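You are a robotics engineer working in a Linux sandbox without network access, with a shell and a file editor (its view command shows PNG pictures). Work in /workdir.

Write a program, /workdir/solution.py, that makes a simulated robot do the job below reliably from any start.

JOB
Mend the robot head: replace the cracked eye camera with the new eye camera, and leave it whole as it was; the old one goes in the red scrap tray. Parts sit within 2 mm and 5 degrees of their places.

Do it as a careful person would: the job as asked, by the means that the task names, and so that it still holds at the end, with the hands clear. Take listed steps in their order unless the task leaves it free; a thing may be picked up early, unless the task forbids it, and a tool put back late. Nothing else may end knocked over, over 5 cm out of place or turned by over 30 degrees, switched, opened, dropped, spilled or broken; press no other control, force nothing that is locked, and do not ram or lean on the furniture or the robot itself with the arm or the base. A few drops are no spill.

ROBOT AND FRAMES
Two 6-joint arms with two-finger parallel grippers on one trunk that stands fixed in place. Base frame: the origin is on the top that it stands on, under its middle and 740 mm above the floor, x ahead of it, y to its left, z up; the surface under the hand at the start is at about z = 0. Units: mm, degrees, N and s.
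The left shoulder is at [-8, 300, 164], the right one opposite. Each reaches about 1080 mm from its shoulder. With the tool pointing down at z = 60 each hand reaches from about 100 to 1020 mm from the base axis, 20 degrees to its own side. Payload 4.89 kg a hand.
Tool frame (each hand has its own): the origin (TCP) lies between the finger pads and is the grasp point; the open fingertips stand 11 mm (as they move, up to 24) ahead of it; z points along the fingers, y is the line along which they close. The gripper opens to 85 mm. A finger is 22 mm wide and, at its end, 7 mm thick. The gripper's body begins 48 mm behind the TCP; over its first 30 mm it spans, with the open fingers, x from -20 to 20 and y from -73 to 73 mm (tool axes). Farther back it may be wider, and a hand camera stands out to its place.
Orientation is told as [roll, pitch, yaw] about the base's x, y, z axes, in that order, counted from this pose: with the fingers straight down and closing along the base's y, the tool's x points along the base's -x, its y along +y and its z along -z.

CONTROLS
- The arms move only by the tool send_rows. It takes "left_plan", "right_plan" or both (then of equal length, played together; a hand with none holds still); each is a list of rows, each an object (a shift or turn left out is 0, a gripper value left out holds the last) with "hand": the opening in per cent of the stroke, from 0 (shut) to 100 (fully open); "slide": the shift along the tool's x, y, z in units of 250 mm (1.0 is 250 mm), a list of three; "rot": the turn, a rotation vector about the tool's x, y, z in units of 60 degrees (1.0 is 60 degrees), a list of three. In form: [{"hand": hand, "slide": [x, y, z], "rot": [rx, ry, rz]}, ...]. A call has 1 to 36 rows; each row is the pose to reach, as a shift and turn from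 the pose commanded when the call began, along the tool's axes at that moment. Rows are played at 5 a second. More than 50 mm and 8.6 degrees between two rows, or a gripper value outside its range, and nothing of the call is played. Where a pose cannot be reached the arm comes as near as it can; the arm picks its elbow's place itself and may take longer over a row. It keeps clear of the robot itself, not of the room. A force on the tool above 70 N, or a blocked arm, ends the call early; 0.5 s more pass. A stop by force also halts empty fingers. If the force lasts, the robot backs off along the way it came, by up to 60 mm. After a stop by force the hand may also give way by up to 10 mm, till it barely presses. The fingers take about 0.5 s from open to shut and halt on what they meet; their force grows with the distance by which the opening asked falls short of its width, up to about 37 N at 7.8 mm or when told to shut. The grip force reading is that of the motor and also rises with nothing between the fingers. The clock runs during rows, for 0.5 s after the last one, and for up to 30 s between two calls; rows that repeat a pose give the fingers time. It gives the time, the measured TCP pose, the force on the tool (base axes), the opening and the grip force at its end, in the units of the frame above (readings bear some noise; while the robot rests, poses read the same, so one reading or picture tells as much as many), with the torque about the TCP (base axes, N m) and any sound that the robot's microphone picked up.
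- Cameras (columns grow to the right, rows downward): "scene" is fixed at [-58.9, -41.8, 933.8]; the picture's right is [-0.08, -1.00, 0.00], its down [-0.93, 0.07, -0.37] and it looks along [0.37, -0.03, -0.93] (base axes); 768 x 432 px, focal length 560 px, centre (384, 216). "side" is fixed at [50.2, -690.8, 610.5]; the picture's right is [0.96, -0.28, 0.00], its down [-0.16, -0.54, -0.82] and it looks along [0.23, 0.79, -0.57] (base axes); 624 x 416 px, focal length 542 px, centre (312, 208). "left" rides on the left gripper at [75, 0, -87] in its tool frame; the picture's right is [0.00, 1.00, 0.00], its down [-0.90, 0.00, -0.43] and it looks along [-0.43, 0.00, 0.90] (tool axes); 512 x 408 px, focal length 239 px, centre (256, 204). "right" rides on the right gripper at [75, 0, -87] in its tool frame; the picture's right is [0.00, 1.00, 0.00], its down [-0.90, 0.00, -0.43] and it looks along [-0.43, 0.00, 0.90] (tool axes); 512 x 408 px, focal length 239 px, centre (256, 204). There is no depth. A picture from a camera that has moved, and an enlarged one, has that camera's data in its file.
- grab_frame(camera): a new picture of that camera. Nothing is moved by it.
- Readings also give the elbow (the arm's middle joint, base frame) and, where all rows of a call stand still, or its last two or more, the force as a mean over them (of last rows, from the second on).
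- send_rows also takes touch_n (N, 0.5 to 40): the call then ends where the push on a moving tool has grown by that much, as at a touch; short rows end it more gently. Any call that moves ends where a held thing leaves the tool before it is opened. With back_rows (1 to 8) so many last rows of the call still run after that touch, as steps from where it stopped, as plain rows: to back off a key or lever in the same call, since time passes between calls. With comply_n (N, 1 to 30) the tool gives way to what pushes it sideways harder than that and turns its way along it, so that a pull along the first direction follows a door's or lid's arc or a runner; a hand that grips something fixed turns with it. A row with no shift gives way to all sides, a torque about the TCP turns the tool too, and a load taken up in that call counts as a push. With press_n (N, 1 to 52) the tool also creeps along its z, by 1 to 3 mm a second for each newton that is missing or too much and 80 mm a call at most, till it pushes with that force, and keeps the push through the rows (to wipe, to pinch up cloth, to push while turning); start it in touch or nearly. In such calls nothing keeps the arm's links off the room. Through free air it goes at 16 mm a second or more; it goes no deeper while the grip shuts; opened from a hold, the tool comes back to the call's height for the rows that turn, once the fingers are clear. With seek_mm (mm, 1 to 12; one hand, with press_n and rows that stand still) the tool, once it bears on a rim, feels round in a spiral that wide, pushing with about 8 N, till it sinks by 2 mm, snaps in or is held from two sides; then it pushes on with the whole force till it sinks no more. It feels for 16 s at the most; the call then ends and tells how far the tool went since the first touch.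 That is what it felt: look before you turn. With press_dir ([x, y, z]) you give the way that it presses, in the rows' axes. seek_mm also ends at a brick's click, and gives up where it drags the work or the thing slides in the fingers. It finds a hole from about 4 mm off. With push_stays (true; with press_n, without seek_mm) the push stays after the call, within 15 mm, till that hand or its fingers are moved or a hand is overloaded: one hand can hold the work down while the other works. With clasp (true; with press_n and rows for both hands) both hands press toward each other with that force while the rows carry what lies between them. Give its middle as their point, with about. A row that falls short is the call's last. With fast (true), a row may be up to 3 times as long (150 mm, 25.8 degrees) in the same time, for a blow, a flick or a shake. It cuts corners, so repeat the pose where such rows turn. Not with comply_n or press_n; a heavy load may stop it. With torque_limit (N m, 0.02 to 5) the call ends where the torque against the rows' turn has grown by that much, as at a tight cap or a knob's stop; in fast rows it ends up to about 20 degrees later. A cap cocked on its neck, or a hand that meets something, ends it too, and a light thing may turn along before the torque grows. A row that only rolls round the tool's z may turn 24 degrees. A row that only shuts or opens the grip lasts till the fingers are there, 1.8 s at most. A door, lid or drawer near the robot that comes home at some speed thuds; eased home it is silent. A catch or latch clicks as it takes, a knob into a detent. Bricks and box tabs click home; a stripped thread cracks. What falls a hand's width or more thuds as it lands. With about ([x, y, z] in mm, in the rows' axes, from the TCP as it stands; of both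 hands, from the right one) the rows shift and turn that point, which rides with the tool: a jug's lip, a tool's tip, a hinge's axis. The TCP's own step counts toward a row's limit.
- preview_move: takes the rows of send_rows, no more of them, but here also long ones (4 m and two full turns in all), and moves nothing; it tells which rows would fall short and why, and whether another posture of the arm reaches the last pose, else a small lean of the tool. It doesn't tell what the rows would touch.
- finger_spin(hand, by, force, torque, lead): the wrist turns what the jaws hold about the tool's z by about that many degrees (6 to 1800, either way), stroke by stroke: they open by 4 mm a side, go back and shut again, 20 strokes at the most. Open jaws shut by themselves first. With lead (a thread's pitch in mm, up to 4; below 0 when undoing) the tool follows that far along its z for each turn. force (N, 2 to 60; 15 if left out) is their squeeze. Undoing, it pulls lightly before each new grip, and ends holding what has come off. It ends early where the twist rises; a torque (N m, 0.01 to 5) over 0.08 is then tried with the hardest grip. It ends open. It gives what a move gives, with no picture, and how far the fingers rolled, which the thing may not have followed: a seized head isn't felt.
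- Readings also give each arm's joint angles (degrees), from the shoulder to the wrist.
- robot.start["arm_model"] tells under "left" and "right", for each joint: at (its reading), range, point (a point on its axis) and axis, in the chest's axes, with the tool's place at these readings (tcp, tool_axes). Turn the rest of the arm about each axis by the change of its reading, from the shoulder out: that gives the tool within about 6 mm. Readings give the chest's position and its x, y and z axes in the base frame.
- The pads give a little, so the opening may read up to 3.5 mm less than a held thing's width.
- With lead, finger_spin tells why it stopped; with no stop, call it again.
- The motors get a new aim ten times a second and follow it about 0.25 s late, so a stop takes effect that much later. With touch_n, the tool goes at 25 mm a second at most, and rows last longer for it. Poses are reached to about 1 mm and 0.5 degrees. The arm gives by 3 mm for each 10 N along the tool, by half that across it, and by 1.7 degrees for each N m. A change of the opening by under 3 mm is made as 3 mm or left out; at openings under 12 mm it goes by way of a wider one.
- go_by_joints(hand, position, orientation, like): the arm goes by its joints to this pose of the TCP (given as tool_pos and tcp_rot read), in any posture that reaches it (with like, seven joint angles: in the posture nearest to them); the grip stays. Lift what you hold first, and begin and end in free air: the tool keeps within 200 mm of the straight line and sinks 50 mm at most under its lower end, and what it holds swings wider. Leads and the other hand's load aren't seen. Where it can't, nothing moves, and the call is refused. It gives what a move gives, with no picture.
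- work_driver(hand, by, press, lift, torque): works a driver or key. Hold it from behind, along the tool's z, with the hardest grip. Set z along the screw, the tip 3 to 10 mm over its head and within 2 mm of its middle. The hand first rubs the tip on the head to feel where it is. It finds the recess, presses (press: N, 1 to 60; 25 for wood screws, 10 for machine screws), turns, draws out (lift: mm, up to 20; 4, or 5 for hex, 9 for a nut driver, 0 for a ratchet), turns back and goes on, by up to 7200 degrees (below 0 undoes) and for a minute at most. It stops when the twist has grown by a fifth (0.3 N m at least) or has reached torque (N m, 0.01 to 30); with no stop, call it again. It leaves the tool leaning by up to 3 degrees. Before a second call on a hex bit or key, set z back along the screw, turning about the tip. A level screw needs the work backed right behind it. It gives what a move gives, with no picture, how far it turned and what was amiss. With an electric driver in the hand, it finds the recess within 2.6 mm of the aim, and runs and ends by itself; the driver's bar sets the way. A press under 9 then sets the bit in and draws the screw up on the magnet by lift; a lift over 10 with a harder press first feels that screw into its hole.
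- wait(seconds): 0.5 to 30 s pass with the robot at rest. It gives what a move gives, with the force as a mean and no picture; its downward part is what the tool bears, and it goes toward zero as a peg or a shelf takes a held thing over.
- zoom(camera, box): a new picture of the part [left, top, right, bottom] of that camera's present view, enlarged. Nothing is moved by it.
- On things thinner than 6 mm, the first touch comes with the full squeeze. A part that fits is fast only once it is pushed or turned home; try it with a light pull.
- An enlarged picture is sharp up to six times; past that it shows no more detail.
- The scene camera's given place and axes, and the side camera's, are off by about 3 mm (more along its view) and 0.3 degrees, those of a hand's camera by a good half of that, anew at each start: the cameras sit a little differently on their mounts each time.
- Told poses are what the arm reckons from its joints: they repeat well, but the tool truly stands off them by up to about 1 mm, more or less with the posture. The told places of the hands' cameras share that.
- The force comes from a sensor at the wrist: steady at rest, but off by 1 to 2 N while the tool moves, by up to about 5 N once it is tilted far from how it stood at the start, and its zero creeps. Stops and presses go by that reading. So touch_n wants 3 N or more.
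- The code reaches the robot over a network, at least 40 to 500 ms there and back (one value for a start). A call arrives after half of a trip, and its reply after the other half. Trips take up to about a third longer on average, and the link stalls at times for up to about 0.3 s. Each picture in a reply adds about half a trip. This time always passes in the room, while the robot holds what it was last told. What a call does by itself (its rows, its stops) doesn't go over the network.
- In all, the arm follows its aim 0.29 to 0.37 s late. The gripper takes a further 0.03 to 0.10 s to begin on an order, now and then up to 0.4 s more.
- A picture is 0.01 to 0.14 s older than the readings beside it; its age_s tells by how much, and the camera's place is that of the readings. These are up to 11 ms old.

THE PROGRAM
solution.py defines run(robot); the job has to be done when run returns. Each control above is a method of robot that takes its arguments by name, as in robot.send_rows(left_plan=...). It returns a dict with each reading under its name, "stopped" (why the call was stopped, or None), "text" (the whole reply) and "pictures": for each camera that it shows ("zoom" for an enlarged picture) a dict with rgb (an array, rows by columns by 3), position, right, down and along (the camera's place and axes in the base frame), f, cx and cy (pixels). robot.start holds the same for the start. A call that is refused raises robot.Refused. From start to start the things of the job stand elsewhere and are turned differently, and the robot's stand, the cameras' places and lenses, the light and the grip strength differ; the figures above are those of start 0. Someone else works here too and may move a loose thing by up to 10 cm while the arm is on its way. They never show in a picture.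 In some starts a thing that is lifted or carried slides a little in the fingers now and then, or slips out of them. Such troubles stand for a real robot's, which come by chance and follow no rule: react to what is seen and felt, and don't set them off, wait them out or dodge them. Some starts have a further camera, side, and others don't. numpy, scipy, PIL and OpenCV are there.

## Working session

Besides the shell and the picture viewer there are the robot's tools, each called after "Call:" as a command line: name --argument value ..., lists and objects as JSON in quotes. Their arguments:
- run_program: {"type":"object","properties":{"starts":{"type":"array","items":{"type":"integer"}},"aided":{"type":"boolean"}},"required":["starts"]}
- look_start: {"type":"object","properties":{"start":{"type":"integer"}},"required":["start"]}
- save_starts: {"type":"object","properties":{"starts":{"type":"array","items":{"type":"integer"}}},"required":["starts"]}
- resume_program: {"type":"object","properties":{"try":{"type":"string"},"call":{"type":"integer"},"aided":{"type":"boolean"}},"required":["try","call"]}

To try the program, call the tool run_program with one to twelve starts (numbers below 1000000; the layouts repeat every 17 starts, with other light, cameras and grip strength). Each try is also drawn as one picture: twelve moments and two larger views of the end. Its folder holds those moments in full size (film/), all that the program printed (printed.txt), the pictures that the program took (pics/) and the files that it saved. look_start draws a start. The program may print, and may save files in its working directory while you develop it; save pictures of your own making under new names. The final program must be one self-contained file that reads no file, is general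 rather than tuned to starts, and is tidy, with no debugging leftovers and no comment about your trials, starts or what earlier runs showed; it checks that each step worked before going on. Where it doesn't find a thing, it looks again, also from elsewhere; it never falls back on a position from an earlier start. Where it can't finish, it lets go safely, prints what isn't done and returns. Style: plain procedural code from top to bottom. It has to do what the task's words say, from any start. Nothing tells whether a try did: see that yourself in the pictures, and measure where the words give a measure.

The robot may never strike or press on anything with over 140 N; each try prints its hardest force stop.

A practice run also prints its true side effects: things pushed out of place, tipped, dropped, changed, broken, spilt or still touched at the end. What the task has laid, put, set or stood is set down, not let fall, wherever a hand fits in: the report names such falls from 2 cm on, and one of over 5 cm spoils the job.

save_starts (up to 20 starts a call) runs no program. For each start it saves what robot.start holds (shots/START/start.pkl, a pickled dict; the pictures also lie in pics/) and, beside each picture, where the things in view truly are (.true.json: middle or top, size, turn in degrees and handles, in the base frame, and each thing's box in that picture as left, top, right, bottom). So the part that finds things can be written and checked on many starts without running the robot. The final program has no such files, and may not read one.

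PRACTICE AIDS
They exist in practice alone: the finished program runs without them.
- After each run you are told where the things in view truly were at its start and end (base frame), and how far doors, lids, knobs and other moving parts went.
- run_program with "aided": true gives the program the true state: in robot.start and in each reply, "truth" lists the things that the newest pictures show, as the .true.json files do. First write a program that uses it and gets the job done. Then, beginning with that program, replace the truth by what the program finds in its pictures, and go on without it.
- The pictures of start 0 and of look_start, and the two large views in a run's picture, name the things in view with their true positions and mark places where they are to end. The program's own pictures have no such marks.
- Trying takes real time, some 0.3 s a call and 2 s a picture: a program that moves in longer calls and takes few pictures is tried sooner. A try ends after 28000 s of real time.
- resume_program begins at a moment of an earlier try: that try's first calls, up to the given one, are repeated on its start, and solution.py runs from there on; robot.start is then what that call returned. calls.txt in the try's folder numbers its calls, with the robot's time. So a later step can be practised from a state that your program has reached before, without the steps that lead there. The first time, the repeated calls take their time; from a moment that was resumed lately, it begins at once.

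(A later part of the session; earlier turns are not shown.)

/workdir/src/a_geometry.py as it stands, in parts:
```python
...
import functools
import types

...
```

```bash
cd /workdir && cat src/e_arm.py src/f_looking.py
```

```text
# ---------------------------------------------------------------- the arm

UP = np.array([0.0, 0, 1])
DOWN = frame(axes=np.diag([-1.0, 1, -1]))
SHOULDER = np.array([60.0, -420, 164])
CEILING = 262
ROBOT = model([prism(circle(110), 0, 900, DARK), prism(rectangle(90, 50), 0, 110, DARK, shift(40, 0, 0)),
               prism(circle(160), 0, 230, DARK, shift(60, 420, 0)), prism(circle(160), 0, 100, DARK, shift(60, -420, 0))])

job = types.SimpleNamespace()


class Mishap(Exception):
    """A step went otherwise than planned; it may be tried again after a new look."""


def tool_at(place, yaw):
    return shift(*place) @ turn('z', yaw) @ DOWN


def raised(pose, by):
    return shift(0, 0, by) @ pose


def at_height(pose, height):
    return raised(pose, max(height - pose[2, 3], 0))


def read_tool(hand='right'):
    return shift(*job.reading[hand + '_tool_pos']) @ turn('xyz', job.reading[hand + '_tcp_rot']) @ DOWN


def read_force():
    return np.array(job.reading['right_wrist_force'], float)


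def read_gap():
    return float(np.clip(job.reading['right_finger_gap'], 0, 85))


def posture(tool):
    """The right arm at this tool pose: is it within reach, its wrist's yaw, and spheres round its links."""
    along = tool[:3, 2]
    wrist = tool[:3, 3] - 242 * along - SHOULDER
    swing = np.arctan2(wrist[1], wrist[0]) - np.arcsin(min(135 / norm(wrist[:2]), 1))
    out, side = np.array([np.cos(swing), np.sin(swing), 0]), np.array([-np.sin(swing), np.cos(swing), 0])
    pitch = np.arctan2(-along @ out, -along[2])
    link = np.cos(pitch) * out - np.sin(pitch) * UP
    knuckle = wrist - 100 * link - 135 * side
    span = np.clip(norm(knuckle), 40, 816)
    lift = np.arctan2(knuckle @ out, knuckle[2]) - np.arccos((425 ** 2 + span ** 2 - 392 ** 2) / (850 * span))
    elbow = 425 * (np.sin(lift) * out + np.cos(lift) * UP)
    roll = np.degrees(np.arctan2(tool[:3, 0] @ np.cross(link, along), -tool[:3, 0] @ link))
    within = (norm(wrist[:2]) > 150 and 135 < span < 790 and lift > np.radians(-88)
              and abs(along @ side) < 0.93 and abs(roll) < 165)
    centres = [wrist, wrist + 15 * link, wrist - 100 * link, knuckle + 60 * side,
               *(knuckle + share * (elbow - knuckle) for share in (0, 0.15, 0.3, 0.5))]
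    return within, np.degrees(swing) - roll, np.c_[SHOULDER + np.array(centres), np.full(8, 62)]


@functools.cache
def gripper_spheres(gap):
    """The gripper as spheres (x, y, z, radius) in the tool's frame; the fingers are bare points."""
    tip, inner = tip_reach(gap), gap / 2
    half = [(inner + y, x, tip - z, 0) for x in np.linspace(-11, 11, 7) for y in (0, 3.5, 7) for z in (0, 4, 9, 16, 26)]
    half += [(inner + 13.5, x, tip - z, 0) for x in (-7.5, 0, 7.5) for z in (6, 10, 16, 26)]
    half += [(inner + 10, 0, tip - 42, 16), (inner + 15, 0, tip - 58, 22), (inner / 2 + 30, 0, -62, 24), (20, 0, -66, 24)]
    bulk = [(0, 0, -90, 45), (0, 0, -130, 47), (0, 0, -180, 52), (81, 0, -100, 30), (52, 0, -115, 20)]
    return np.vstack([np.array(mirrored(half))[:, [1, 0, 2, 3]], bulk])


def spheres_at(tool, gap):
    local = gripper_spheres(round(gap))
    return np.vstack([np.c_[apply(tool, local[:, :3]), local[:, 3]], posture(tool)[2]])


def clearance(spheres, obstacles, table=True):
    """The least distance of the spheres to the obstacles, the table and whatever else stands about."""
    points, radius = spheres[:, :3], spheres[:, 3]
    least = min((wall_distance(points) + 0.3 * points[:, 2] - radius).min(),
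                (points[:, 2] - radius).min() if table else np.inf)
    for shape, pose in obstacles:
        near = norm(points - apply(pose, shape['middle'])) < shape['radius'] + radius + 30
        if near.any():
            least = min(least, (distance_to(points[near], shape, pose) - radius[near]).min())
    return least


def shape_of(name):
    return head_model(tuple(sorted(job.fitted.items()))) if name == 'head' else SHAPES[name]


def things(*without):
    return [(shape_of(name), pose) for name, pose in job.places.items() if name not in without]


def carried(tool):
    return [(SHAPES[job.held], tool @ job.grip)] if job.held else []


def between(start, goal, step):
    """Poses from start to goal: a straight line, turning the way that the wrist can."""
    ends = []
    for tool in (start, goal):
        lean = unit(np.cross(-UP, tool[:3, 2])) * np.arccos(np.clip(-tool[2, 2], -1, 1))
        yaw, wrist_yaw = heading(twist(np.r_[0, 0, 0, -lean]) @ tool @ DOWN), posture(tool)[1]
        ends.append(np.r_[tool[:3, 3], lean, wrist_yaw + (yaw - wrist_yaw + 180) % 360 - 180])
    change = ends[1] - ends[0]
    count = int(max(norm(change[:3]) / step, (np.degrees(norm(change[3:6])) + abs(change[6])) / 8)) + 1
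    return [twist(end[:6]) @ turn('z', end[6]) @ DOWN for end in np.linspace(*ends, count + 1)[1:]]


def rows_for(poses, start, gap=None):
    steps = [untwist(inverse(start) @ pose) for pose in poses]
    opening = {} if gap is None else {'hand': float(np.clip(gap / 0.85, 0, 100))}
    return [dict(slide=(step[:3] / 250).tolist(), rot=(np.degrees(step[3:]) / 60).tolist(), **opening) for step in steps]


def follow_aim(goal, free):
    """Keeps track of the commanded pose, from which rows count: a Kalman filter fed by readings in free air."""
    spread = np.eye(6)
    spread[:3, 3:] = np.cross(goal[:3, 3] - job.aim[:3, 3], np.eye(3))
    job.aim, job.doubt = goal, spread @ job.doubt @ spread.T + np.diag([0.002] * 3 + [1e-8] * 3)
    if free:
        tool = read_tool()
        miss = np.r_[tool[:3, 3] - goal[:3, 3], untwist(tool @ inverse(goal))[3:]]
        gain = job.doubt @ np.linalg.inv(job.doubt + np.diag([0.1] * 3 + [0.0025 ** 2] * 3))
        job.aim, job.doubt = displaced(goal, gain @ miss), job.doubt - gain @ job.doubt


def reset_aim():
    job.aim, job.doubt = read_tool(), np.diag([4.0] * 3 + [0.005 ** 2] * 3)


def play(poses, gap=None, free=True, **options):
    """Plays the poses in one call.  Tells whether it ran to its end; raises if the held part is gone."""
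    job.reading = job.robot.send_rows(right_plan=rows_for(poses, job.aim, gap), **options)
    job.sounds += ''.join(line for line in job.reading['text'].splitlines() if line.startswith('heard'))
    miss, angle = apart(read_tool(), poses[-1])
    ended = not job.reading['stopped'] and 'out of reach' not in job.reading['text']
    if ended and options.keys() <= {'touch_n'} and not (free and (miss > 4 or angle > 2)):
        follow_aim(poses[-1], free)
    else:
        reset_aim()
    if job.held and read_gap() < job.width - 5:
        part, job.held = job.held, None
        job.last_seen[part] = job.aim[:3, 3] * (1, 1, 0)
        raise Mishap(f'the {part} slipped out of the fingers')
    return ended


def move(goal, gap=None, step=40, free=True, **options):
    """Goes straight to the goal.  Tells whether it got there."""
    poses = between(job.aim, goal, step)
    for _ in range(len(poses) // 18):
        if not play(poses[:17], gap, free, **options):
            return False
        poses = poses[17:]
    return play(poses + [goal], gap, free, **options)


def set_fingers(gap, **options):
    play([job.aim] * 3, gap, free=False, **options)


def reachable(poses):
    """Can the arm go from where it is through these poses without meeting the robot itself?"""
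    if not all(posture(pose)[0] for pose in poses):
        return False
    path = [pose for a, b in zip([job.aim] + poses, poses) for pose in between(a, b, 150)]
    path = path[::-1][::len(path) // 36 + 1][::-1]
    return not any('fall short' in key for key in job.robot.preview_move(right_plan=rows_for(path, job.aim)))


def cruise_height(*tools):
    """The TCP's height at which the hand and its load, turned like these poses, pass over every thing."""
    tallest = max([apply(pose, shape['corners'])[:, 2].max() for shape, pose in things()], default=CEILING)
    hang = 0
    for tool in tools:
        spheres = spheres_at(tool, 20)
        lows = [(spheres[:, 2] - spheres[:, 3]).min()]
        lows += [apply(pose, shape['corners'])[:, 2].min() for shape, pose in carried(tool)]
        hang = max(hang, tool[2, 3] - min(lows))
    return min(tallest + hang + 14, CEILING)


def route(goal):
    """The corners of a way to the goal over the top of everything."""
    height = max(cruise_height(job.aim, goal), min(goal[2, 3], job.aim[2, 3]))
    corners = [at_height(job.aim, height), at_height(goal, height), goal]
    if not all(posture(pose)[0] for pose in between(*corners[:2], 30)[:-1]):
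        corners.insert(1, tool_at((290, -220, height), (posture(job.aim)[1] + posture(goal)[1]) / 2))
    return corners


def travel(goal, gap=None):
    """Goes up, across and, feeling its way, down to the goal."""
    *corners, _ = route(goal)
    for number, corner in enumerate(corners):
        if max(apart(job.aim, corner)) > 1 and not move(corner, gap if number else None, 30 if job.held else 45):
            raise Mishap('the arm was stopped on its way')
    if goal[2, 3] < job.aim[2, 3] - 2:
        approach(goal, gap)


def approach(goal, gap=None):
    if not move(goal, gap, touch_n=7):
        raise Mishap('the hand met something on its way down')


def park_left_arm():
    start, goal = read_tool('left'), tool_at((300, 440, CEILING), 0)
    count = int(max(np.array(apart(start, goal)) / (40, 8))) + 1
    poses = [start @ twist(untwist(inverse(start) @ goal) * (k + 1) / count) for k in range(count)]
    job.reading = job.robot.send_rows(left_plan=rows_for(poses, start))


# ---------------------------------------------------------------- looking about

TABLE_LOW, TABLE_HIGH, CELL = np.array([40, -600]), np.array([640, 480]), 10
CELLS = np.stack(np.meshgrid(*map(np.arange, TABLE_LOW + CELL / 2, TABLE_HIGH, (CELL, CELL)), 0, indexing='ij'), -1)[:, :, 0]
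SURVEYS = [[(265, -290, 0), (265, -70, 0), (265, 150, 0)],
           [(330, -400, 60), (330, -140, -50), (330, 100, 70), (300, 20, 140)]]
NEAR_VERTICAL = np.r_[3, 3, 1, np.radians([1.5, 1.5, 5])]


def look(point=None, size=None):
    """A view from the hand's camera; given a point, enlarged to so many mm round it."""
    if point is None:
        picture = job.robot.grab_frame(camera='right')['pictures']['right']
    else:
        pixel, depth = project(dict(camera=read_tool() @ MOUNT, centre=np.array([256, 204]), f=239), point)
        half = np.clip(239 * size / depth / 2, 34, 204) * np.array([512 / 408, 1])
        pixel = np.clip(pixel, half, (512, 408) - half)
        box = np.r_[pixel - half, pixel + half].round().astype(int).tolist()
        picture = job.robot.zoom(camera='right', box=box)['pictures']['zoom']
    axes = Rotation.from_matrix(np.c_[picture['right'], picture['down'], picture['along']]).as_matrix()
    camera, rgb = frame(picture['position'], axes), np.ascontiguousarray(picture['rgb'])
    if job.wood is None:
        pixels = rgb[:230].reshape(-1, 3).astype(float)
        job.wood = np.median(pixels[pixels[:, 0] - pixels[:, 2] >= np.median(pixels[:, 0] - pixels[:, 2]) - 15], 0)
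    return dict(rgb=rgb, colours=colour_map(rgb, job.wood), camera=camera @ job.camera_offset, f=picture['f'],
                centre=np.array([picture['cx'], picture['cy']]), tool=camera @ inverse(MOUNT),
                fingers=finger_model(round(read_gap())))


def look_at(shape, pose):
    return look(apply(pose, shape['middle']), 2.3 * shape['radius'] + 12)


def viewpoint(point, yaw, height, slant=0.38):
    """The tool pose at that height from which the camera sees the point a little before the fingers."""
    tool = tool_at((*point[:2], height), yaw)
    return tool @ shift((height + 87 - point[2]) * slant - 75, 0, 0)


def look_around(point, size, heights, cover):
    """Views of the point from as many different sides as there are heights."""
    views, yaws = [], []
    for height in heights:
        now = posture(job.aim)[1]
        choices = []
        for yaw in range(-150, 211, 15):
            tool = viewpoint(point, yaw, height)
            eye = (tool @ MOUNT)[:3, 3]
            if posture(tool)[0] and clearance(spheres_at(tool, 85), things() + [(ROBOT, np.eye(4))]) > 5:
                blind = np.mean([hidden(point + 12 * np.eye(3), eye, *thing) for thing in cover] or [0]) * len(cover)
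                novelty = min([abs((yaw - other + 180) % 360 - 180) for other in yaws] + [75])
                choices.append((200 * blind - 4 * novelty + abs(yaw - now) + 0.3 * abs(yaw - 20), yaw, tool))
        for _, yaw, tool in sorted(choices, key=lambda choice: choice[0])[:8]:
            if reachable(route(tool)):
                travel(tool, None if job.held else 85)
                views.append(look(point, size))
                yaws.append(yaw)
                break
    return views


def table_colours(view):
    """The colour that the view shows at each cell of the table, known things left out."""
    pixels, depth = project(view, CELLS)
    colours = colours_without(view, things() + carried(view['tool']) + [(ROBOT, np.eye(4))], 4)
    return np.where(depth > 1, colours_at(colours, pixels), UNSEEN)


def map_table(views):
    """Notes where the table is bare and how far each cell lies from large unknown things."""
    seen = np.array([table_colours(view) for view in views])
    job.bare = job.bare | (seen == WOOD).any(0)
    wall = ndimage.binary_opening(~job.bare & (seen != UNSEEN).any(0), np.ones((3, 3)))
    patches, _ = ndimage.label(wall)
    job.wall = (job.wall | (wall & (np.bincount(patches.ravel())[patches] > 60))) & ~job.bare
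    job.wall[-1] = True
    job.room = CELL * (ndimage.distance_transform_edt(~job.wall) - ndimage.distance_transform_edt(job.wall))


def wall_distance(points):
    cells = ((points[:, :2] - TABLE_LOW) // CELL).astype(int).clip(0, np.array(job.room.shape) - 1)
    return job.room[cells[:, 0], cells[:, 1]]


def track(name, views, spread=RESTING, reaches=(4, 2.5, 1.5, 1), least=0.6):
    """Measures a thing anew near its last pose.  Tells whether it is there."""
    others = things(name) + carried(views[-1]['tool'])
    pose, quality = best_fit(shape_of(name), [job.places[name]], views, spread, reaches, others)
    if quality >= least:
        job.places[name] = pose
    return quality >= least


def find_large(name, views):
    """Finds the head, the tray, the board or the cap in views of the table."""
    if name in job.places and track(name, views, reaches=(6, 4, 2.5, 2)):
        return True
    job.places.pop(name, None)
    pose, quality = find_upright(shape_of(name), views, (70, -540), (520, 400), carried(views[-1]['tool']))
    if quality > 0.55:
        job.places[name] = pose
    return quality > 0.55


def survey(rounds=1):
    """Looks over the table, from further places if need be, and finds the large things.  Gives the views."""
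    views = []
    for number, places in enumerate(SURVEYS):
        tools = [tool_at((x, y, CEILING), yaw) for x, y, yaw in places]
        for tool in tools[::-1] if job.aim[1, 3] > -70 else tools:
            if number == 0 or reachable(route(tool)):
                travel(tool, None if job.held else 85)
                views.append(look())
        found = {name: find_large(name, views) for name in ('head', 'tray', 'board')}
        if all(found.values()) and number + 1 >= rounds:
            break
    if 'cap' not in job.fitted and job.held != 'cap':
        find_large('cap', views)
    map_table(views)
    for name in ('head', 'tray'):
        if not found[name]:
            raise Mishap(f'the {name} is not to be seen')
    return views


def calibrate(table_views):
    """Measures the head from several sides, and with it how the camera sits on its mount."""
    head = job.places['head']
    views = look_around(apply(head, (0, -10, 100)), 165, (CEILING, 205, 240, 205), [])
    pose, offset, support = fit_with_mount(shape_of('head'), head, views)
    if len(views) < 3 or support < 0.65:
        raise Mishap('the head could not be measured')
    job.places['head'], job.camera_offset = pose, job.camera_offset @ offset
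    for view in table_views:
        view['camera'] = view['camera'] @ offset


def stray_points(views):
    """Places of small dark things that no known thing accounts for."""
    points = []
    for view in views:
        cover = things('tray', 'board') + carried(view['tool']) + [(ROBOT, np.eye(4))]
        cover += [(model(SHAPES['board']['solids'][1:]), job.places['board'])] if 'board' in job.places else []
        colours = colours_without(view, cover, 1)[1:-1, 1:-1]
        patches, count = ndimage.label(ndimage.binary_opening(np.isin(colours, (DARK, DIM, ORANGE, GOLD, BLUE)), np.ones((3, 3))))
        for patch in range(1, count + 1):
            rows, columns = np.nonzero(patches == patch)
            ray = view['camera'][:3, :3] @ np.r_[((columns.mean(), rows.mean()) - view['centre']) / view['f'], 1]
            depth = (18 - view['camera'][2, 3]) / min(ray[2], -0.1)
            point, area = view['camera'][:3, 3] + depth * ray, len(rows) * (depth / view['f']) ** 2
            if 120 < area < 4000 and wall_distance(point[None])[0] > 0 and np.all((point[:2] > TABLE_LOW) & (point[:2] < TABLE_HIGH)):
                points.append((point, area))
    merged = []
    for point, area in points:
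        near = [(other, size) for other, size in points if norm(other - point) < 25]
        middle = np.average([other for other, _ in near], 0, [size for _, size in near])
        if all(norm(middle - other) > 20 for other in merged):
            merged.append(middle)
    return merged


def examine(part, point):
    """Looks at the point from three sides for the part.  Tells whether it is there."""
    cover = things('board', 'tray')
    views = look_around(point, 90, [max(cruise_height(tool_at(point, 0)), 170)] * 3, cover)
    if len(views) < 2:
        return False
    pose, quality = find_loose(SHAPES[part], views, point, things())
    taken = any(SHAPES.get(name) is SHAPES[part] and apart(pose, other)[0] < 12 for name, other in job.places.items())
    if quality > 0.7 and not taken:
        job.places[part] = pose
    return part in job.places


def locate(part, views=None):
    """Finds a part that lies loose: near where it was last seen, else anywhere on the table."""
    if part in job.places:
        job.last_seen[part] = apply(job.places.pop(part), SHAPES[part]['middle'])
    for rounds in (1, 2):
        views = views if views and rounds == 1 else survey(rounds)
        if part == 'cap':
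            if part in job.places:
                return
            continue
        hint = job.last_seen.get(part, job.places.get('board', job.places['head'])[:3, 3])
        for point in sorted(stray_points(views), key=lambda point: norm(point - hint))[:4]:
            if examine(part, point):
                return
    raise Mishap(f'the {part} is not to be seen')


def measure_head():
    if not track('head', [look(apply(job.places['head'], (0, -15, 95)), 150)]):
        raise Mishap('the head is not where it was')


def measure_grip():
    """Measures how the held part sits between the fingers."""
    shape = SHAPES[job.held]
    view = look_at(shape, read_tool() @ job.grip)
    spread = IN_HAND * (1, 1, 1, 1, 1, 8 if job.held == 'cap' else 1)
    starts = [view['tool'] @ job.grip]
    for _ in range(2):
        pose, quality = best_fit(shape, starts, [view], spread, (3, 2, 1.3, 1, 0.7), (), view['tool'][:3, :3])
        if quality > 0.75:
            break
        pinch = view['tool'] @ shift(0, 0, 18)
        starts = [pinch @ shift(x, 0, z) @ turn('y', angle) @ shift(0, 0, -18) @ job.grip
                  for x in (-4, 0, 4) for z in (-4, 0, 4, 8) for angle in (-20, 0, 20)]
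    if quality < 0.5:
        raise Mishap(f'the {job.held} cannot be made out between the fingers')
    job.grip = inverse(view['tool']) @ pose
```

```bash
cd /workdir && cat src/g_planning.py src/h_handling.py
```

```text
# ---------------------------------------------------------------- choosing grasps and resting places

FROM_ABOVE = turn('z', 90) @ DOWN
READY, STANDABLE, MOVABLE = range(3)
BACK_OFF = 48


def grasps_round(pinch, width, face, for_seat):
    """Tool poses in a part's frame that close along the y axis of pinch on faces of that size, width apart.

    Each row holds the pose, the width, the share of the face that the pads cover, their sideways offset
    and whether the part can be put into its seat with this grasp.
    """
    spots = np.array([(x, 0, z) for x in np.linspace(-0.45, 0.45, 9) * face[0] for z in np.linspace(-0.45, 0.45, 9) * face[1]])
    rows = []
    for angle, flip, aside, depth in itertools.product(range(0, 360, 5), (0, 180), (0, -4, 4, -8, 8), (9.5, 7, 5, 3, 1, -1.5, -4)):
        tip = turn('y', angle) @ turn('z', flip) @ shift(aside, 0, depth)
        local = apply(inverse(tip), spots)
        cover = np.mean((np.abs(local[:, 0]) < 11) & (local[:, 2] < 0))
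        if cover > 0.25:
            seats = for_seat and flip == 0 and min(angle, 360 - angle) <= 25 and abs(aside) <= 4 and cover > 0.6
            rows.append((pinch @ tip @ shift(0, 0, -tip_reach(width)), width, cover, abs(aside), seats))
    return rows


@functools.cache
def grasp_table(kind):
    if kind == 'eye':
        rows = (grasps_round(FROM_ABOVE, 24, (18, 23), True)
                + grasps_round(shift(0, -6, 0) @ DOWN, 30, (15, 15), False)
                + grasps_round(shift(0, 0, -4) @ turn('x', 90) @ DOWN, 31, (13, 9), False))
    elif kind == 'ear':
        rows = (grasps_round(shift(0, 0, 6) @ FROM_ABOVE, 30, (13, 12), True)
                + grasps_round(shift(0, 0, 14) @ DOWN, 13, (20, 22), False))
    else:
        rows = [row for yaw in (0, -30, 30, -60, 60)
                for row in grasps_round(KNOB @ shift(0, 0, 10) @ turn('z', yaw) @ FROM_ABOVE, 40, (10, 19), True)]
    return [np.array(column) for column in zip(*rows)]


def kind_of(part):
    return part.split()[-1]


def lean_of(tools):
    return np.degrees(np.arccos(np.clip(-tools[..., 2, 2], -1, 1)))


def backed(tool, by=BACK_OFF):
    return tool @ shift(0, 0, -by)


def opening_at(tool, width, obstacles, held):
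    """An opening with which the fingers get to the tool pose and away again, or None."""
    obstacles = obstacles + [(ROBOT, np.eye(4))]
    if not (posture(tool)[0] and posture(backed(tool))[0]) or clearance(spheres_at(tool, width), obstacles) < 1.4:
        return None
    for gap in (width + 11, width + 5.5):
        sweep = np.vstack([spheres_at(backed(tool, by), gap) for by in (0, 12, 28, BACK_OFF)])
        if clearance(sweep, obstacles + [held]) > 1.4:
            return gap
    return None


def suits_seat(part, grasp, width):
    """Is there room for the fingers when the part is put into its seat with this grasp?"""
    head = job.places['head']
    seat = head @ SEATS[job.seat_of[part]]
    rest = head_model(tuple(sorted(pair for pair in job.fitted.items() if pair[0] != part and comes_before(pair[0], part))))
    return opening_at(seat @ grasp, width, [(rest, head)], (SHAPES[part], seat)) is not None


def comes_before(first, second):
    """May the first part be in the head while the second is put in?"""
    order = ('eye', 'cap', 'ear')
    return order.index(kind_of(first)) <= order.index(kind_of(second)) and first != 'cracked eye'


def grasp_choices(part, pose, obstacles):
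    """Yields (pose, grasp, width, opening, use) for the ways to take the part, the most useful first."""
    grasps, widths, cover, aside, for_seat = grasp_table(kind_of(part))
    off = lean_of(grasps)
    upright = raised(grasps, -SHAPES[part]['corners'][:, 2].min())
    camera_low = (upright @ (81, 0, -100, 1))[:, 2] < 34
    use = np.where(for_seat, READY, np.where((off < 63) & ~camera_low, STANDABLE, MOVABLE))
    poses = [pose, pose @ turn('z', 180)] if kind_of(part) == 'ear' else [pose]
    choices = []
    for number, pose in enumerate(poses):
        tools = pose @ grasps
        lean = lean_of(tools)
        lowest = (tools[:, 2, 3] + tools[:, 2, 2] * tip_reach(widths) - 11 * np.abs(tools[:, 2, 0])
                  - (widths / 2 + 7) * np.abs(tools[:, 2, 1]))
        cost = np.choose(use, [off + 0.3 * lean, 300 + np.maximum(off, lean) + 0.2 * lean, 600 + 0.3 * off + 0.7 * lean])
        cost += 50 * (1 - cover) + aside + 25 * number + 20 * np.abs(grasps[:, 2, 1]) + 10 * np.abs(grasps[:, 1, 1])
        choices += [(cost[k], k, pose) for k in np.flatnonzero((lean < 56) & (lowest > 1.4))]
    for _, k, pose in sorted(choices, key=lambda choice: choice[0]):
        gap = opening_at(pose @ grasps[k], widths[k], obstacles, (SHAPES[part], pose))
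        if gap and (use[k] != READY or part == 'cracked eye' or suits_seat(part, grasps[k], widths[k])):
            yield pose, grasps[k], widths[k], gap, use[k]


def first_reachable(choices, tool_of):
    """The first of the choices whose tool pose the arm can get to."""
    refused = []
    for choice in choices:
        tool = tool_of(choice)
        if any(np.all(np.array(apart(tool, other)) < (25, 8)) for other in refused):
            continue
        if reachable(route(backed(tool)) + [tool]):
            return choice
        refused.append(tool)
        if len(refused) > 30:
            break
    return None


def plan_grasp(part, pose, obstacles):
    choice = first_reachable(grasp_choices(part, pose, obstacles), lambda choice: choice[0] @ choice[1])
    if choice is None:
        raise Mishap(f'the fingers cannot get at the {part}')
    return choice


def free_spots(radius):
    """Bare places on the table with that much room round them, the handiest first."""
    cells = CELLS[job.bare]
    reach = norm(cells[:, :2] - SHOULDER[:2])
    cells = cells[(reach > 270) & (reach < 740) & (cells[:, 0] > 140) & (cells[:, 0] < 440) & (cells[:, 1] < 300)]
    room = np.min([distance_to(cells + height * UP, shape, pose) for height in (3, 20, 60)
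                   for shape, pose in things() + [(ROBOT, np.eye(4))]] + [wall_distance(cells) - 25], axis=0)
    cost = norm(cells - job.places['head'][:3, 3]) + 4 * (radius + 45 - room).clip(0)
    spots = []
    for cell in cells[np.argsort(cost)][room[np.argsort(cost)] > radius]:
        if all(norm(cell - other) > 45 for other in spots):
            spots.append(cell)
    return spots[:12]


def rest_choices(spots, again):
    """Yields (pose, opening) for the ways to set the held part down, upright if it can be done.

    With again, it has to be handy to take up once more.
    """
    part, shape = job.held, SHAPES[job.held]
    attitudes = {'eye': [turn('x', -90), turn('y', 90), turn('y', -90), turn('x', 180)],
                 'ear': [turn('x', -90), turn('x', 90)], 'cap': []}[kind_of(part)]
    attitudes.sort(key=lambda attitude: lean_of(attitude @ inverse(job.grip)))
    for attitude, spot in itertools.product([np.eye(4)] + attitudes, spots):
        if lean_of(attitude @ inverse(job.grip)) > 67:
            continue
        poses = []
        for yaw in range(0, 360, 20):
            pose = turn('z', yaw) @ attitude
            low = apply(pose, shape['corners'])[:, 2].min()
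            poses.append(shift(*(spot - apply(pose, shape['middle']) * (1, 1, 0) - low * UP)) @ pose)
        now = posture(job.aim)[1]
        for pose in sorted(poses, key=lambda pose: abs(posture(pose @ inverse(job.grip))[1] - now)):
            gap = opening_at(pose @ inverse(job.grip), job.width, things(), (shape, pose))
            if gap and (not again or handy(part, pose)):
                yield pose, gap


def handy(part, pose):
    """Could the part be taken from this pose by a grasp that gets the job on?"""
    if tilt(pose) < 5:
        tool = pose @ shift(0, 0, 30) @ FROM_ABOVE
        return (all(posture(tool @ turn('z', spare))[0] for spare in (-25, 25))
                and clearance(spheres_at(tool, 45), things() + [(ROBOT, np.eye(4))]) > 4)
    choice = next(grasp_choices(part, pose, things()), None)
    return choice is not None and (choice[4] < MOVABLE or tilt(pose) > 120)


# ---------------------------------------------------------------- handling parts

ENTRY = {'eye': 8.3, 'ear': 12.0, 'cap': 40.0}


def close_on(part, grasp, width):
    """Shuts the fingers on the part and checks that they hold it."""
    job.force_zero = read_force()
    set_fingers(0)
    if abs(read_gap() - width) > 3.5:
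        set_fingers(width + 8)
        raise Mishap(f'the fingers did not close on the {part} as they should')
    job.held, job.width, job.grip = part, read_gap(), inverse(grasp)


def let_go(gap):
    """Opens the fingers and draws them back.  Gives the pose in which the part was left."""
    pose, job.held = read_tool() @ job.grip, None
    set_fingers(gap)
    move(backed(job.aim), step=8)
    return pose


def load():
    return read_force() - job.force_zero


def nudge(rise):
    """A small step up or down in which the hand also yields to what pushes it sideways."""
    side = load()[:2]
    side = 0.13 * side * (norm(side) > 1.2)
    if not play([shift(*side, rise) @ job.aim], free=False):
        raise Mishap('the arm was stopped')


def pick_up(part):
    """Takes a loose part and lifts it.  Tells how useful the grasp is."""
    if part not in job.places:
        locate(part)
    job.places[part], grasp, width, gap, use = plan_grasp(part, job.places[part], things(part))
    travel(backed(job.places[part] @ grasp), gap)
    if not track(part, [look_at(SHAPES[part], job.places[part])], NEAR_VERTICAL, (3, 2, 1.3, 1), 0.68):
        job.last_seen[part] = job.places.pop(part)[:3, 3]
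        raise Mishap(f'the {part} is not where it was')
    tool = job.places[part] @ grasp
    move(backed(tool))
    approach(tool)
    close_on(part, grasp, width)
    del job.places[part]
    move(raised(job.aim, 25), step=8)
    measure_grip()
    return use


def set_down(spots, again=True):
    """Sets the held part down gently on one of the spots."""
    part = job.held
    choice = first_reachable(rest_choices(spots, again), lambda choice: choice[0] @ inverse(job.grip))
    if choice is None:
        raise Mishap(f'there is no place to set the {part} down')
    pose, gap = choice
    tool = pose @ inverse(job.grip)
    travel(at_height(tool, cruise_height(tool)))
    check_place(apply(pose, SHAPES[part]['middle']), SHAPES[part]['radius'], RED if not again else WOOD)
    approach(raised(tool, 25))
    measure_grip()
    tool = pose @ inverse(job.grip)
    approach(raised(tool, 5))
    job.force_zero = read_force()
    if move(raised(tool, -7), step=1, free=False, touch_n=3):
        raise Mishap(f'the {part} met no support')
    if load()[2] > 3:
        nudge(0.25 * (load()[2] - 1))
    job.places[part] = let_go(gap)


def check_place(point, radius, colour):
    """Makes sure that the place under the hand still shows nothing but that colour."""
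    view = look()
    ring = np.vstack([circle(2 * radius * share) for share in (0.4, 0.8, 1.2)])
    pixels, _ = project(view, np.c_[ring + point[:2], np.zeros(len(ring))])
    seen = colours_at(colours_without(view, carried(view['tool']), 4), pixels)
    if np.sum((seen != colour) & (seen != UNSEEN)) > 6 + 0.15 * np.sum(seen == colour):
        raise Mishap('the place is not as it was')


def park():
    set_down(free_spots(SHAPES[job.held]['radius'] + 12))


def pull_out(part):
    """Takes a part out of the head, straight up and without lifting the head."""
    seat = SEATS[job.fitted[part]]
    rest = [(head_model(tuple(sorted(pair for pair in job.fitted.items() if pair[0] != part))), job.places['head'])]
    pose, grasp, width, gap, _ = plan_grasp(part, job.places['head'] @ seat, things('head') + rest)
    seat = inverse(job.places['head']) @ pose
    tool = pose @ grasp
    travel(at_height(tool, cruise_height(tool)), gap)
    measure_head()
    approach(raised(job.places['head'] @ seat @ grasp, 22))
    measure_head()
    approach(job.places['head'] @ seat @ grasp)
    close_on(part, grasp, width)
    start = read_tool()[2, 3]
    nudge(0)
    while kind_of(part) != 'cap' and read_tool()[2, 3] - start < ENTRY[kind_of(part)]:
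        if load()[2] < -12:
            while load()[2] < -2:
                nudge(-1.5)
            let_go(gap)
            raise Mishap(f'the {part} sticks')
        nudge(1.2 if load()[2] < -1.5 or read_tool()[2, 3] - start < 3 else 2.5)
    job.seat_of[part] = job.fitted.pop(part)
    if not move(raised(job.aim, 46 if part == 'cap' else 22), step=5, touch_n=10):
        raise Mishap(f'the {part} catches on the head')


def push_home(height, entry):
    """Pushes the held part down until it snaps in.  Tells whether it did."""
    for _ in range(20):
        left = read_tool()[2, 3] - height
        if 'snap' in job.sounds:
            return True
        if load()[2] > (13 if left > entry - 1.5 else 32) or left < -4:
            return False
        nudge(-1.3)
    return False


def put_in(part):
    """Puts the held part into its seat and lets go of it."""
    seat, entry = SEATS[job.seat_of[part]], ENTRY[kind_of(part)]

    def seated():
        return job.places['head'] @ seat @ inverse(job.grip)

    behind = job.places['head'][:3, 1] * (35 if part == 'cap' else 10)
    travel(shift(*behind) @ at_height(seated(), cruise_height(seated())))
    measure_head()
    measure_grip()
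    if part != 'cap':
        approach(raised(seated(), entry + 22))
        measure_head()
        measure_grip()
    move(at_height(seated(), job.aim[2, 3]))
    gap = opening_at(seated(), job.width, things(), (SHAPES[part], seated() @ job.grip)) or job.width + 5.5
    approach(raised(seated(), entry + 4))
    job.force_zero, job.sounds = read_force(), ''
    move(raised(seated(), -3), step=2 if part == 'cap' else 1.2, free=False, touch_n=5)
    height = seated()[2, 3]
    home = read_tool()[2, 3] - height < 1.3 if part == 'cap' else push_home(height, entry)
    if not home:
        move(at_height(job.aim, height + entry + 15), step=4, free=False)
        raise Mishap(f'the {part} did not go home')
    if load()[2] > 3:
        nudge(0.28 * (load()[2] - 2))
    let_go(gap)
    job.fitted[part] = job.seat_of[part]
```

```bash
cd /workdir && cat src/i_job.py hook.py build.py t5.py dv.py
```

```text
# ---------------------------------------------------------------- the job


def begin(robot):
    job.robot, job.reading, job.sounds = robot, robot.start, ''
    job.camera_offset, job.wood, job.force_zero = np.eye(4), None, np.zeros(3)
    job.places, job.last_seen, job.held = {}, {}, None
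    job.fitted = {'left ear': 'left ear', 'right ear': 'right ear', 'cap': 'cap',
                  'cracked eye': 'left eye', 'sound eye': 'right eye'}
    job.seat_of = {**job.fitted, 'new eye': 'left eye'}
    job.bare, job.wall = np.zeros((2, *CELLS.shape[:2]), bool)
    job.room = np.full(job.bare.shape, 1000.0)
    reset_aim()
    park_left_arm()
    move(tool_at((SURVEYS[0][0][0], job.aim[1, 3], CEILING), 0), 85)


def take_stock():
    views = survey()
    calibrate(views)
    survey_again = [find_large(name, views) for name in ('tray', 'board')]
    locate('new eye', views)


def make_handy(part):
    """Turns a loose part, setting it down in between, until it can be taken the way it goes into its seat."""
    for _ in range(5):
        if job.held is None:
            if part not in job.places:
                locate(part)
            if plan_grasp(part, job.places[part], things(part))[4] == READY:
                return
            pick_up(part)
        park()
        if not examine(part, apply(job.places.pop(part), SHAPES[part]['middle'])):
            locate(part)
    raise Mishap(f'the {part} could not be stood up')


def take_off(part):
    if part in job.fitted:
        pull_out(part)
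    if job.held == part:
        park()


def tell_eyes_apart():
    """Sees which of the two eyes in the open head is the cracked one."""
    head = job.places['head']
    travel(viewpoint(apply(head, (0, -35, 95)), heading(head) + 90, 175, 0.42))
    measure_head()
    view = look(apply(job.places['head'], (0, -35, 95)), 75)
    scores = {seat: likeness(CRACKED_EYE, job.places['head'] @ SEATS[seat], [view])
              - likeness(GOOD_EYE, job.places['head'] @ SEATS[seat], [view]) for seat in ('left eye', 'right eye')}
    sound, cracked = sorted(scores, key=scores.get)
    if scores[cracked] - scores[sound] < 0.2:
        raise Mishap('the two eyes look alike')
    job.fitted.update({'cracked eye': cracked, 'sound eye': sound})
    job.seat_of.update({'cracked eye': cracked, 'new eye': cracked})


def scrap_cracked_eye():
    if 'cracked eye' in job.fitted:
        pull_out('cracked eye')
    elif job.held is None:
        pick_up('cracked eye')
    set_down([apply(job.places['tray'], (x, y, 4)) for x, y in ((0, 0), (20, 0), (-20, 0), (0, 15), (0, -15))], False)


def install(part):
    if job.held is None:
        make_handy(part)
        pick_up(part)
    put_in(part)


def recover():
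    """Gets the hand up and clear after a mishap, and looks at everything anew."""
    if job.held is None and read_gap() < 5:
        set_fingers(20)
    move(at_height(job.aim, cruise_height(job.aim)), step=10, free=False, touch_n=15)
    survey()


def keep_trying(step, *parts, tries=6):
    for attempt in range(tries):
        try:
            if attempt:
                recover()
            return step(*parts)
        except Mishap as mishap:
            print(f'Trouble: {mishap}.')
            if attempt == tries - 1:
                raise


def run(robot):
    begin(robot)
    keep_trying(take_stock)
    keep_trying(make_handy, 'new eye')
    for part in ('left ear', 'right ear', 'cap'):
        keep_trying(take_off, part)
    keep_trying(tell_eyes_apart)
    keep_trying(scrap_cracked_eye)
    for part in ('new eye', 'cap', 'right ear', 'left ear'):
        keep_trying(install, part)
    travel(tool_at((280, -250, CEILING), 0), 85)
    print('The head is mended.')


# ======== development hook (not part of the final program)
import pickle as _pk, time as _tm, traceback as _tb
_LOG = open('log.txt', 'w'); _VIEWS = []; _T0 = _tm.time(); _print = print
def _s(T): return ' '.join(f'{x:.1f}' for x in np.r_[T[:3, 3], Rotation.from_matrix(T[:3, :3]).as_euler('xyz', degrees=True)])
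def _v(x): return ' '.join(f'{a:.1f}' for a in x)
def _l(*a):
    _LOG.write(f"[{getattr(job, 'reading', {}).get('t', 0):.0f} c{_N[0]}] " + ' '.join(str(x) for x in a) + '\n'); _LOG.flush()
def print(*a): _l('PRINT', *a); _print(f"t{job.reading['t']:.0f} c{_N[0]}", *a)
_N = [0]
class _Robot:
    def __init__(s, r): s.r = r; s.start = r.start; s.Refused = r.Refused
    def __getattr__(s, k):
        def f(**kw):
            _N[0] += 1; out = getattr(s.r, k)(**kw)
            if 'truth' in out: job.truth = out['truth']
            if k == 'preview_move' and any('fall short' in q for q in out): _l('   preview:', out['text'][:200].replace('\n', ' | '))
            return out
        return f
def _wrap(name, after=None, before=False):
    f = globals()[name]
    def g(*a, **k):
        if before: _l('>', name, *[x for x in a if isinstance(x, str)])
        r = f(*a, **k)
        if after: after(r, *a, **k)
        return r
    globals()[name] = g
def _play(poses, gap=None, free=True, _f=play, **o):
    try: return _f(poses, gap, free, **o)
    finally:
        r = job.reading; extra = [x for x in r['text'].splitlines() if not x.startswith(('left_', 'right_', 't:', 'chest'))]
        _l(f"   play n{len(poses)} {'' if free else 'C'} {o or ''} to {_s(poses[-1] @ DOWN)} err {_v(read_tool()[:3, 3] - poses[-1][:3, 3])} {apart(read_tool(), poses[-1])[1]:.1f}d F {_v(read_force())} T {' '.join(f'{x:.2f}' for x in r['right_torque'])} gap {r['right_finger_gap']}/{gap} {r['right_grip_force']}N", *extra)
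play = _play
def _look(v, *a):
    _VIEWS.append(dict({k: x for k, x in v.items() if k not in ('fingers', 'colours', 'rgb')}, jpg=cv2.imencode('.png', v['rgb'])[1], gap=read_gap(), truth=getattr(job, 'truth', None), call=_N[0], wood=job.wood,
                       state=_pk.dumps({k: x for k, x in vars(job).items() if k not in ('robot', 'reading', 'truth')})))
    v['n'] = len(_VIEWS) - 1
_wrap('look', _look)
def _name(shape): return next((n for n, s in SHAPES.items() if s is shape), 'head')
def _bf(r, shape, poses, views, *a, **k):
    _l(f"  fit {_name(shape)} views {[v['n'] for v in views]} q {r[1]:.2f} -> {_s(r[0])} moved {_v(apart(r[0], poses[0]))}")
    for v in views: _VIEWS[v['n']].setdefault('fits', []).append((_name(shape), dict(job.fitted), r[0], r[1]))
_wrap('best_fit', _bf)
_wrap('fit_with_mount', lambda r, *a: _l('  calib', _s(r[0]), 'offset', _v(untwist(r[1]) * [1, 1, 1, 57, 57, 57]), round(r[2], 2)))
_wrap('plan_grasp', lambda r, p, *a: _l('  grasp', p, 'use', r[4], 'width', r[2], 'gap', r[3], 'in part', _s(r[1] @ DOWN), 'lean', round(float(lean_of(r[0] @ r[1])))))
_wrap('measure_grip', lambda r: _l('  grip', _s(inverse(job.grip) @ DOWN)))
_wrap('stray_points', lambda r, *a: _l('  stray', [_v(p) for p in r]))
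for _n in ('survey', 'locate', 'examine', 'pick_up', 'set_down', 'pull_out', 'put_in', 'make_handy', 'recover', 'tell_eyes_apart'): _wrap(_n, before=True)
_run = run
def run(robot):
    try: _run(_Robot(robot))
    except Exception: _l(_tb.format_exc()); _print(_tb.format_exc()[-700:])
    finally: _pk.dump(_VIEWS, open('views.pkl', 'wb')); _print(f'calls {_N[0]} views {len(_VIEWS)} real {_tm.time() - _T0:.0f}s')
import glob,sys
s=''.join(open(f).read() for f in sorted(glob.glob('/workdir/src/*.py')))
if 'final' not in sys.argv: s+=open('/workdir/hook.py').read()
for f in sys.argv[1:]:
    if f.endswith('.py'): s+=open(f).read()
open('/workdir/solution.py','w').write(s); compile(s,'solution.py','exec'); print(len(s.splitlines()),'lines')
from dv import *
for _f in sorted(glob.glob('/workdir/src/[e-i]_*.py')): exec(compile(open(_f).read(),_f,'exec'))
G,C=pickle.load(open('ba2.pkl','rb'))
class Fake:
    def preview_move(s,**k): return {}
t=time.time(); [grasp_table(k) for k in('eye','ear','cap')]; print(time.time()-t)
# check the kinematics against readings
V=load('003_start8')
for v in V[::4]:
    q=v['read']['right_joint angles']; ok,yaw,sp=posture(rd_tool(v['read'])); print(ok,round(yaw,1),round(q[0]-q[6],1))
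ims=[]
for st in (0,1,3,5,7,9,12,13,14,16):
    V=load2(f'011_start{st}',C[st]); ref=lambda k:[g for g in G if g[0]==st and g[1]==k][0][2]
    job.robot=Fake(); job.held=None; job.last_seen={}
    job.fitted = {'left ear': 'left ear', 'right ear': 'right ear', 'cap': 'cap','cracked eye': 'left eye', 'sound eye': 'right eye'}
    job.seat_of = {**job.fitted, 'new eye': 'left eye'}
    job.bare, job.wall = np.zeros((2, *CELLS.shape[:2]), bool); job.aim=tool_at((250,-200,200),0)
    job.places={'head':ref('OCPM'),'board':ref('board'),'tray':truth_pose(V[1]['truth'],'red scrap tray')}
    map_table(V[:2]); pts=stray_points(V[:2])
    P=ref('new') if st!=7 else shift(134.35,-263.93,18.78)@turn('xyz',[38.02,-28.66,-160.75])
    job.places['new eye']=P
    t=time.time(); pose,g,w,gap,use=plan_grasp('new eye',P,things('new eye'))
    print(st,'stray',[np.round(p[:2]-P[:2,3]) for p in pts],'use',use,w,gap,'lean',lean_of(pose@g).round(),'off',lean_of(g).round(),show(g@DOWN),round(time.time()-t,1))
    del job.places['new eye']; job.held='new eye'; job.grip=inverse(g); job.width=w; job.aim=raised(pose@g,25)
    t=time.time(); sp=free_spots(40); c=next(rest_choices(sp,True)); print('   rest',show(c[0]),c[1],round(time.time()-t,1),'cap spot',free_spots(85)[0])
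    job.held=None
    for part in('left ear','right ear','cap','cracked eye'):
        rest=[(head_model(tuple(sorted(p for p in job.fitted.items() if p[0]!=part))),job.places['head'])]
        t=time.time(); pose,g,w,gap,use=plan_grasp(part,job.places['head']@SEATS[job.fitted.pop(part)],things('head')+rest)
        if st in(0,16): print('   ',part,use,w,gap,show(g@DOWN),round(time.time()-t,1))
    im=np.zeros((*job.bare.shape,3),np.uint8); im[job.bare]=(200,160,110); im[job.wall]=(255,0,0)
    for s in sp: im[tuple(((s[:2]-TABLE_LOW)//CELL).astype(int))]=(0,0,255)
    ims.append(cv2.resize(im[::-1,::-1],None,fx=4,fy=4,interpolation=0))
mont(ims,'m1.png',4)
# development helpers for vision
import pickle,glob,time
for _f in sorted(glob.glob('/workdir/src/[a-d]_*.py')): exec(compile(open(_f).read(),_f,'exec'))
from mont import mont
def rd_tool(r,h='right'): return frame(r[h+'_tool_pos'],Rotation.from_euler('xyz',r[h+'_tcp_rot'],degrees=True).as_matrix()@np.diag([-1.,1,-1]))
def mkview(e,C=np.eye(4)):
    p=e['pic'];h=e['h'];A=np.c_[p['right'],p['down'],p['along']];u,_,vt=np.linalg.svd(A)
    cam=frame(p['position'],u@vt);g=e['read'][h+'_finger_gap']
    return dict(rgb=p['rgb'],camera=cam@C,f=p['f'],centre=np.array([p['cx'],p['cy']]),tool=cam@inverse(MOUNT),fingers=finger_model(round(g)),gap=g,tag=e['tag'],truth=e['truth'],read=e['read'],h=h)
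def load(run,C=np.eye(4)): return [mkview(e,C) for e in pickle.load(open(f'/workdir/runs/{run}/log.pkl','rb'))]
def overlay(view,items,scale=1,others=()):
    im=cv2.resize(view['rgb'],None,fx=scale,fy=scale,interpolation=cv2.INTER_CUBIC)
    im=np.clip((im/255.)**0.7*255,0,255).astype(np.uint8).copy()
    for shape,pose in items:
        n=visible_edges(shape,pose,view,others)
        if not len(n): continue
        uv=project(view,apply(pose,shape['points'][n]))[0]*scale-0.5
        for u,v in uv: cv2.circle(im,(int(u*16),int(v*16)),14,(0,255,0),-1,cv2.LINE_AA,4)
    return im
def truth_pose(ts,name):
    c=[t for t in ts if t['name']==name][-1]
    return shift(*c['centre'][:2],0)@turn('z',c['yaw'])
def show(T): return np.round(np.r_[T[:3,3],Rotation.from_matrix(T[:3,:3]).as_euler('xyz',degrees=True)],2)
np.set_printoptions(suppress=True,linewidth=200,precision=2)
FIT={'O':(('sound eye','right eye'),('cracked eye','left eye'))}
FIT['OC']=FIT['O']+(('cap','cap'),); FIT['OCPM']=FIT['OC']+(('left ear','left ear'),('right ear','right ear'))
def shape_of(k): return head_model(FIT[k]) if k in FIT else SHAPES[{'new':'new eye','ear':'left ear'}.get(k,k)]
def load2(run,C=np.eye(4),wood=None):
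    V=load(run,C)
    if wood is None: wood=np.median(np.vstack([v['rgb'][:230].reshape(-1,3) for v in V[:2]]),0)
    for v in V: v['colours']=colour_map(v['rgb'],wood)
    return V
PAL=np.array([(200,160,110),(0,170,0),(255,0,0),(255,130,0),(255,240,0),(0,100,255),(0,0,0),(230,230,255),(110,110,130),(255,0,255)],np.uint8)
```

```bash
cd /workdir && sed -i 's/^import types$/import itertools\nimport types/' src/a_geometry.py && time python3 t5.py 2>&1 | tail -60
```

```text
1.99849271774292
Traceback (most recent call last):
  File "/workdir/t5.py", line 8, in <module>
    V=load('003_start8')
TypeError: load() takes 0 positional arguments but 1 was given
real	0m2.668s
user	0m2.942s
sys	0m0.114s
```

```bash
cd /workdir && sed -i 's/\bload()/felt()/g' src/h_handling.py && time python3 t5.py 2>&1 | tail -60
```

```text
<sys>:0: UserWarning: Gimbal lock detected. Setting third angle to zero since it is not possible to uniquely determine all angles.
2.070424795150757
True 10.5 10.5
True 10.5 10.5
True 97.9 98.0
True -36.9 -36.9
True -85.6 -85.6
0 stray [array([-5.,  2.]), array([ 91., 297.])] use 2 30 41 lean 29.0 off 70.0 [  21.72   -6.      7.91   -0.    -70.   -180.  ] 0.1
   rest [ 392.16  -17.15   11.8  -140.    -90.      0.  ] 41 0.1 cap spot [395. -25.   0.]
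    left ear 0 30 41 [ 0.    0.   25.12  0.    0.   90.  ] 0.2
    right ear 0 30 41 [ 0.    0.   25.12  0.    0.   90.  ] 0.2
    cap 0 40 51 [  0.   -12.    63.49   0.     0.    90.  ] 0.1
    cracked eye 0 24 29.5 [ 0.    0.   15.07  0.    0.   90.  ] 0.0
1 stray [array([  -2., -344.]), array([-0.,  6.])] use 1 30 41 lean 45.0 off 45.0 [ 16.35  -6.    10.69  -0.   -45.   180.  ] 0.0
   rest [ 341.16  -56.09   19.4     0.      0.   -100.  ] 41 0.1 cap spot [395.  55.   0.]
3 stray [array([-1., -1.])] use 2 24 35 lean 0.0 off 90.0 [ -0.   -21.57  -0.    90.   -90.     0.  ] 0.0
   rest [ 406.4    11.15    8.7   -90.      0.   -160.  ] 35 0.0 cap spot [425.  55.   0.]
5 stray [array([-3., -4.]), array([ 44., 362.])] use 1 30 41 lean 45.0 off 45.0 [16.35 -6.   10.69  0.   45.    0.  ] 0.0
   rest [391.16 -13.91  19.4    0.     0.   -80.  ] 41 0.0 cap spot [405.  35.   0.]
7 stray [array([-1.,  5.]), array([  33., -295.]), array([316., 289.]), array([496., -31.])] use 1 30 35.5 lean 33.0 off 35.0 [13.26 -6.   18.94  0.   35.    0.  ] 0.1
   rest [ 335.   -161.25   19.4     0.      0.    180.  ] 41 0.0 cap spot [ 405. -365.    0.]
9 stray [array([-3., -1.]), array([222., 191.]), array([327., 107.]), array([ 411., -228.])] use 1 30 41 lean 30.0 off 60.0 [20.02 -6.   11.56  0.   60.    0.  ] 0.2
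   rest [380.98  19.79  19.4    0.     0.    40.  ] 41 0.0 cap spot [415.  65.   0.]
12 stray [array([-7., -1.]), array([  15., -333.]), array([260., 205.]), array([390., 141.])] use 1 30 41 lean 40.0 off 50.0 [ 22.19  -6.    13.4   -0.   -50.   180.  ] 0.2
   rest [ 321.16 -133.91   19.4     0.      0.    -80.  ] 41 0.0 cap spot [ 365. -165.    0.]
13 stray [array([-5.,  5.])] use 1 30 41 lean 55.0 off 35.0 [-12.11  -6.    17.3    0.   -35.     0.  ] 0.0
   rest [ 361.16  -16.09   19.4     0.      0.   -100.  ] 41 0.1 cap spot [375. -15.   0.]
14 stray [array([ 19., 410.]), array([ 3., -4.]), array([323., 260.])] use 2 30 41 lean 20.0 off 110.0 [ 17.96  -6.    -6.54 180.    70.   180.  ] 0.1
   rest [ 348.13 -207.95   11.8    80.    -90.      0.  ] 41 0.1 cap spot [385. 155.   0.]
16 stray [array([-3.,  8.]), array([ 36., 440.])] use 1 24 35 lean 45.0 off 45.0 [ -0.   -18.08  12.42   0.   -45.    90.  ] 0.0
   rest [365.    18.75  19.4    0.     0.   180.  ] 35 0.1 cap spot [415.  35.   0.]
    left ear 0 30 41 [ 0.    0.   25.12  0.    0.   90.  ] 0.0
    right ear 0 30 41 [ 0.    0.   25.12  0.    0.   90.  ] 0.0
    cap 0 40 51 [  0.   -12.    63.49   0.     0.    90.  ] 0.0
    cracked eye 0 24 29.5 [ 0.    0.   15.07  0.    0.   90.  ] 0.0
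real	0m8.073s
user	0m9.516s
sys	0m0.194s
```

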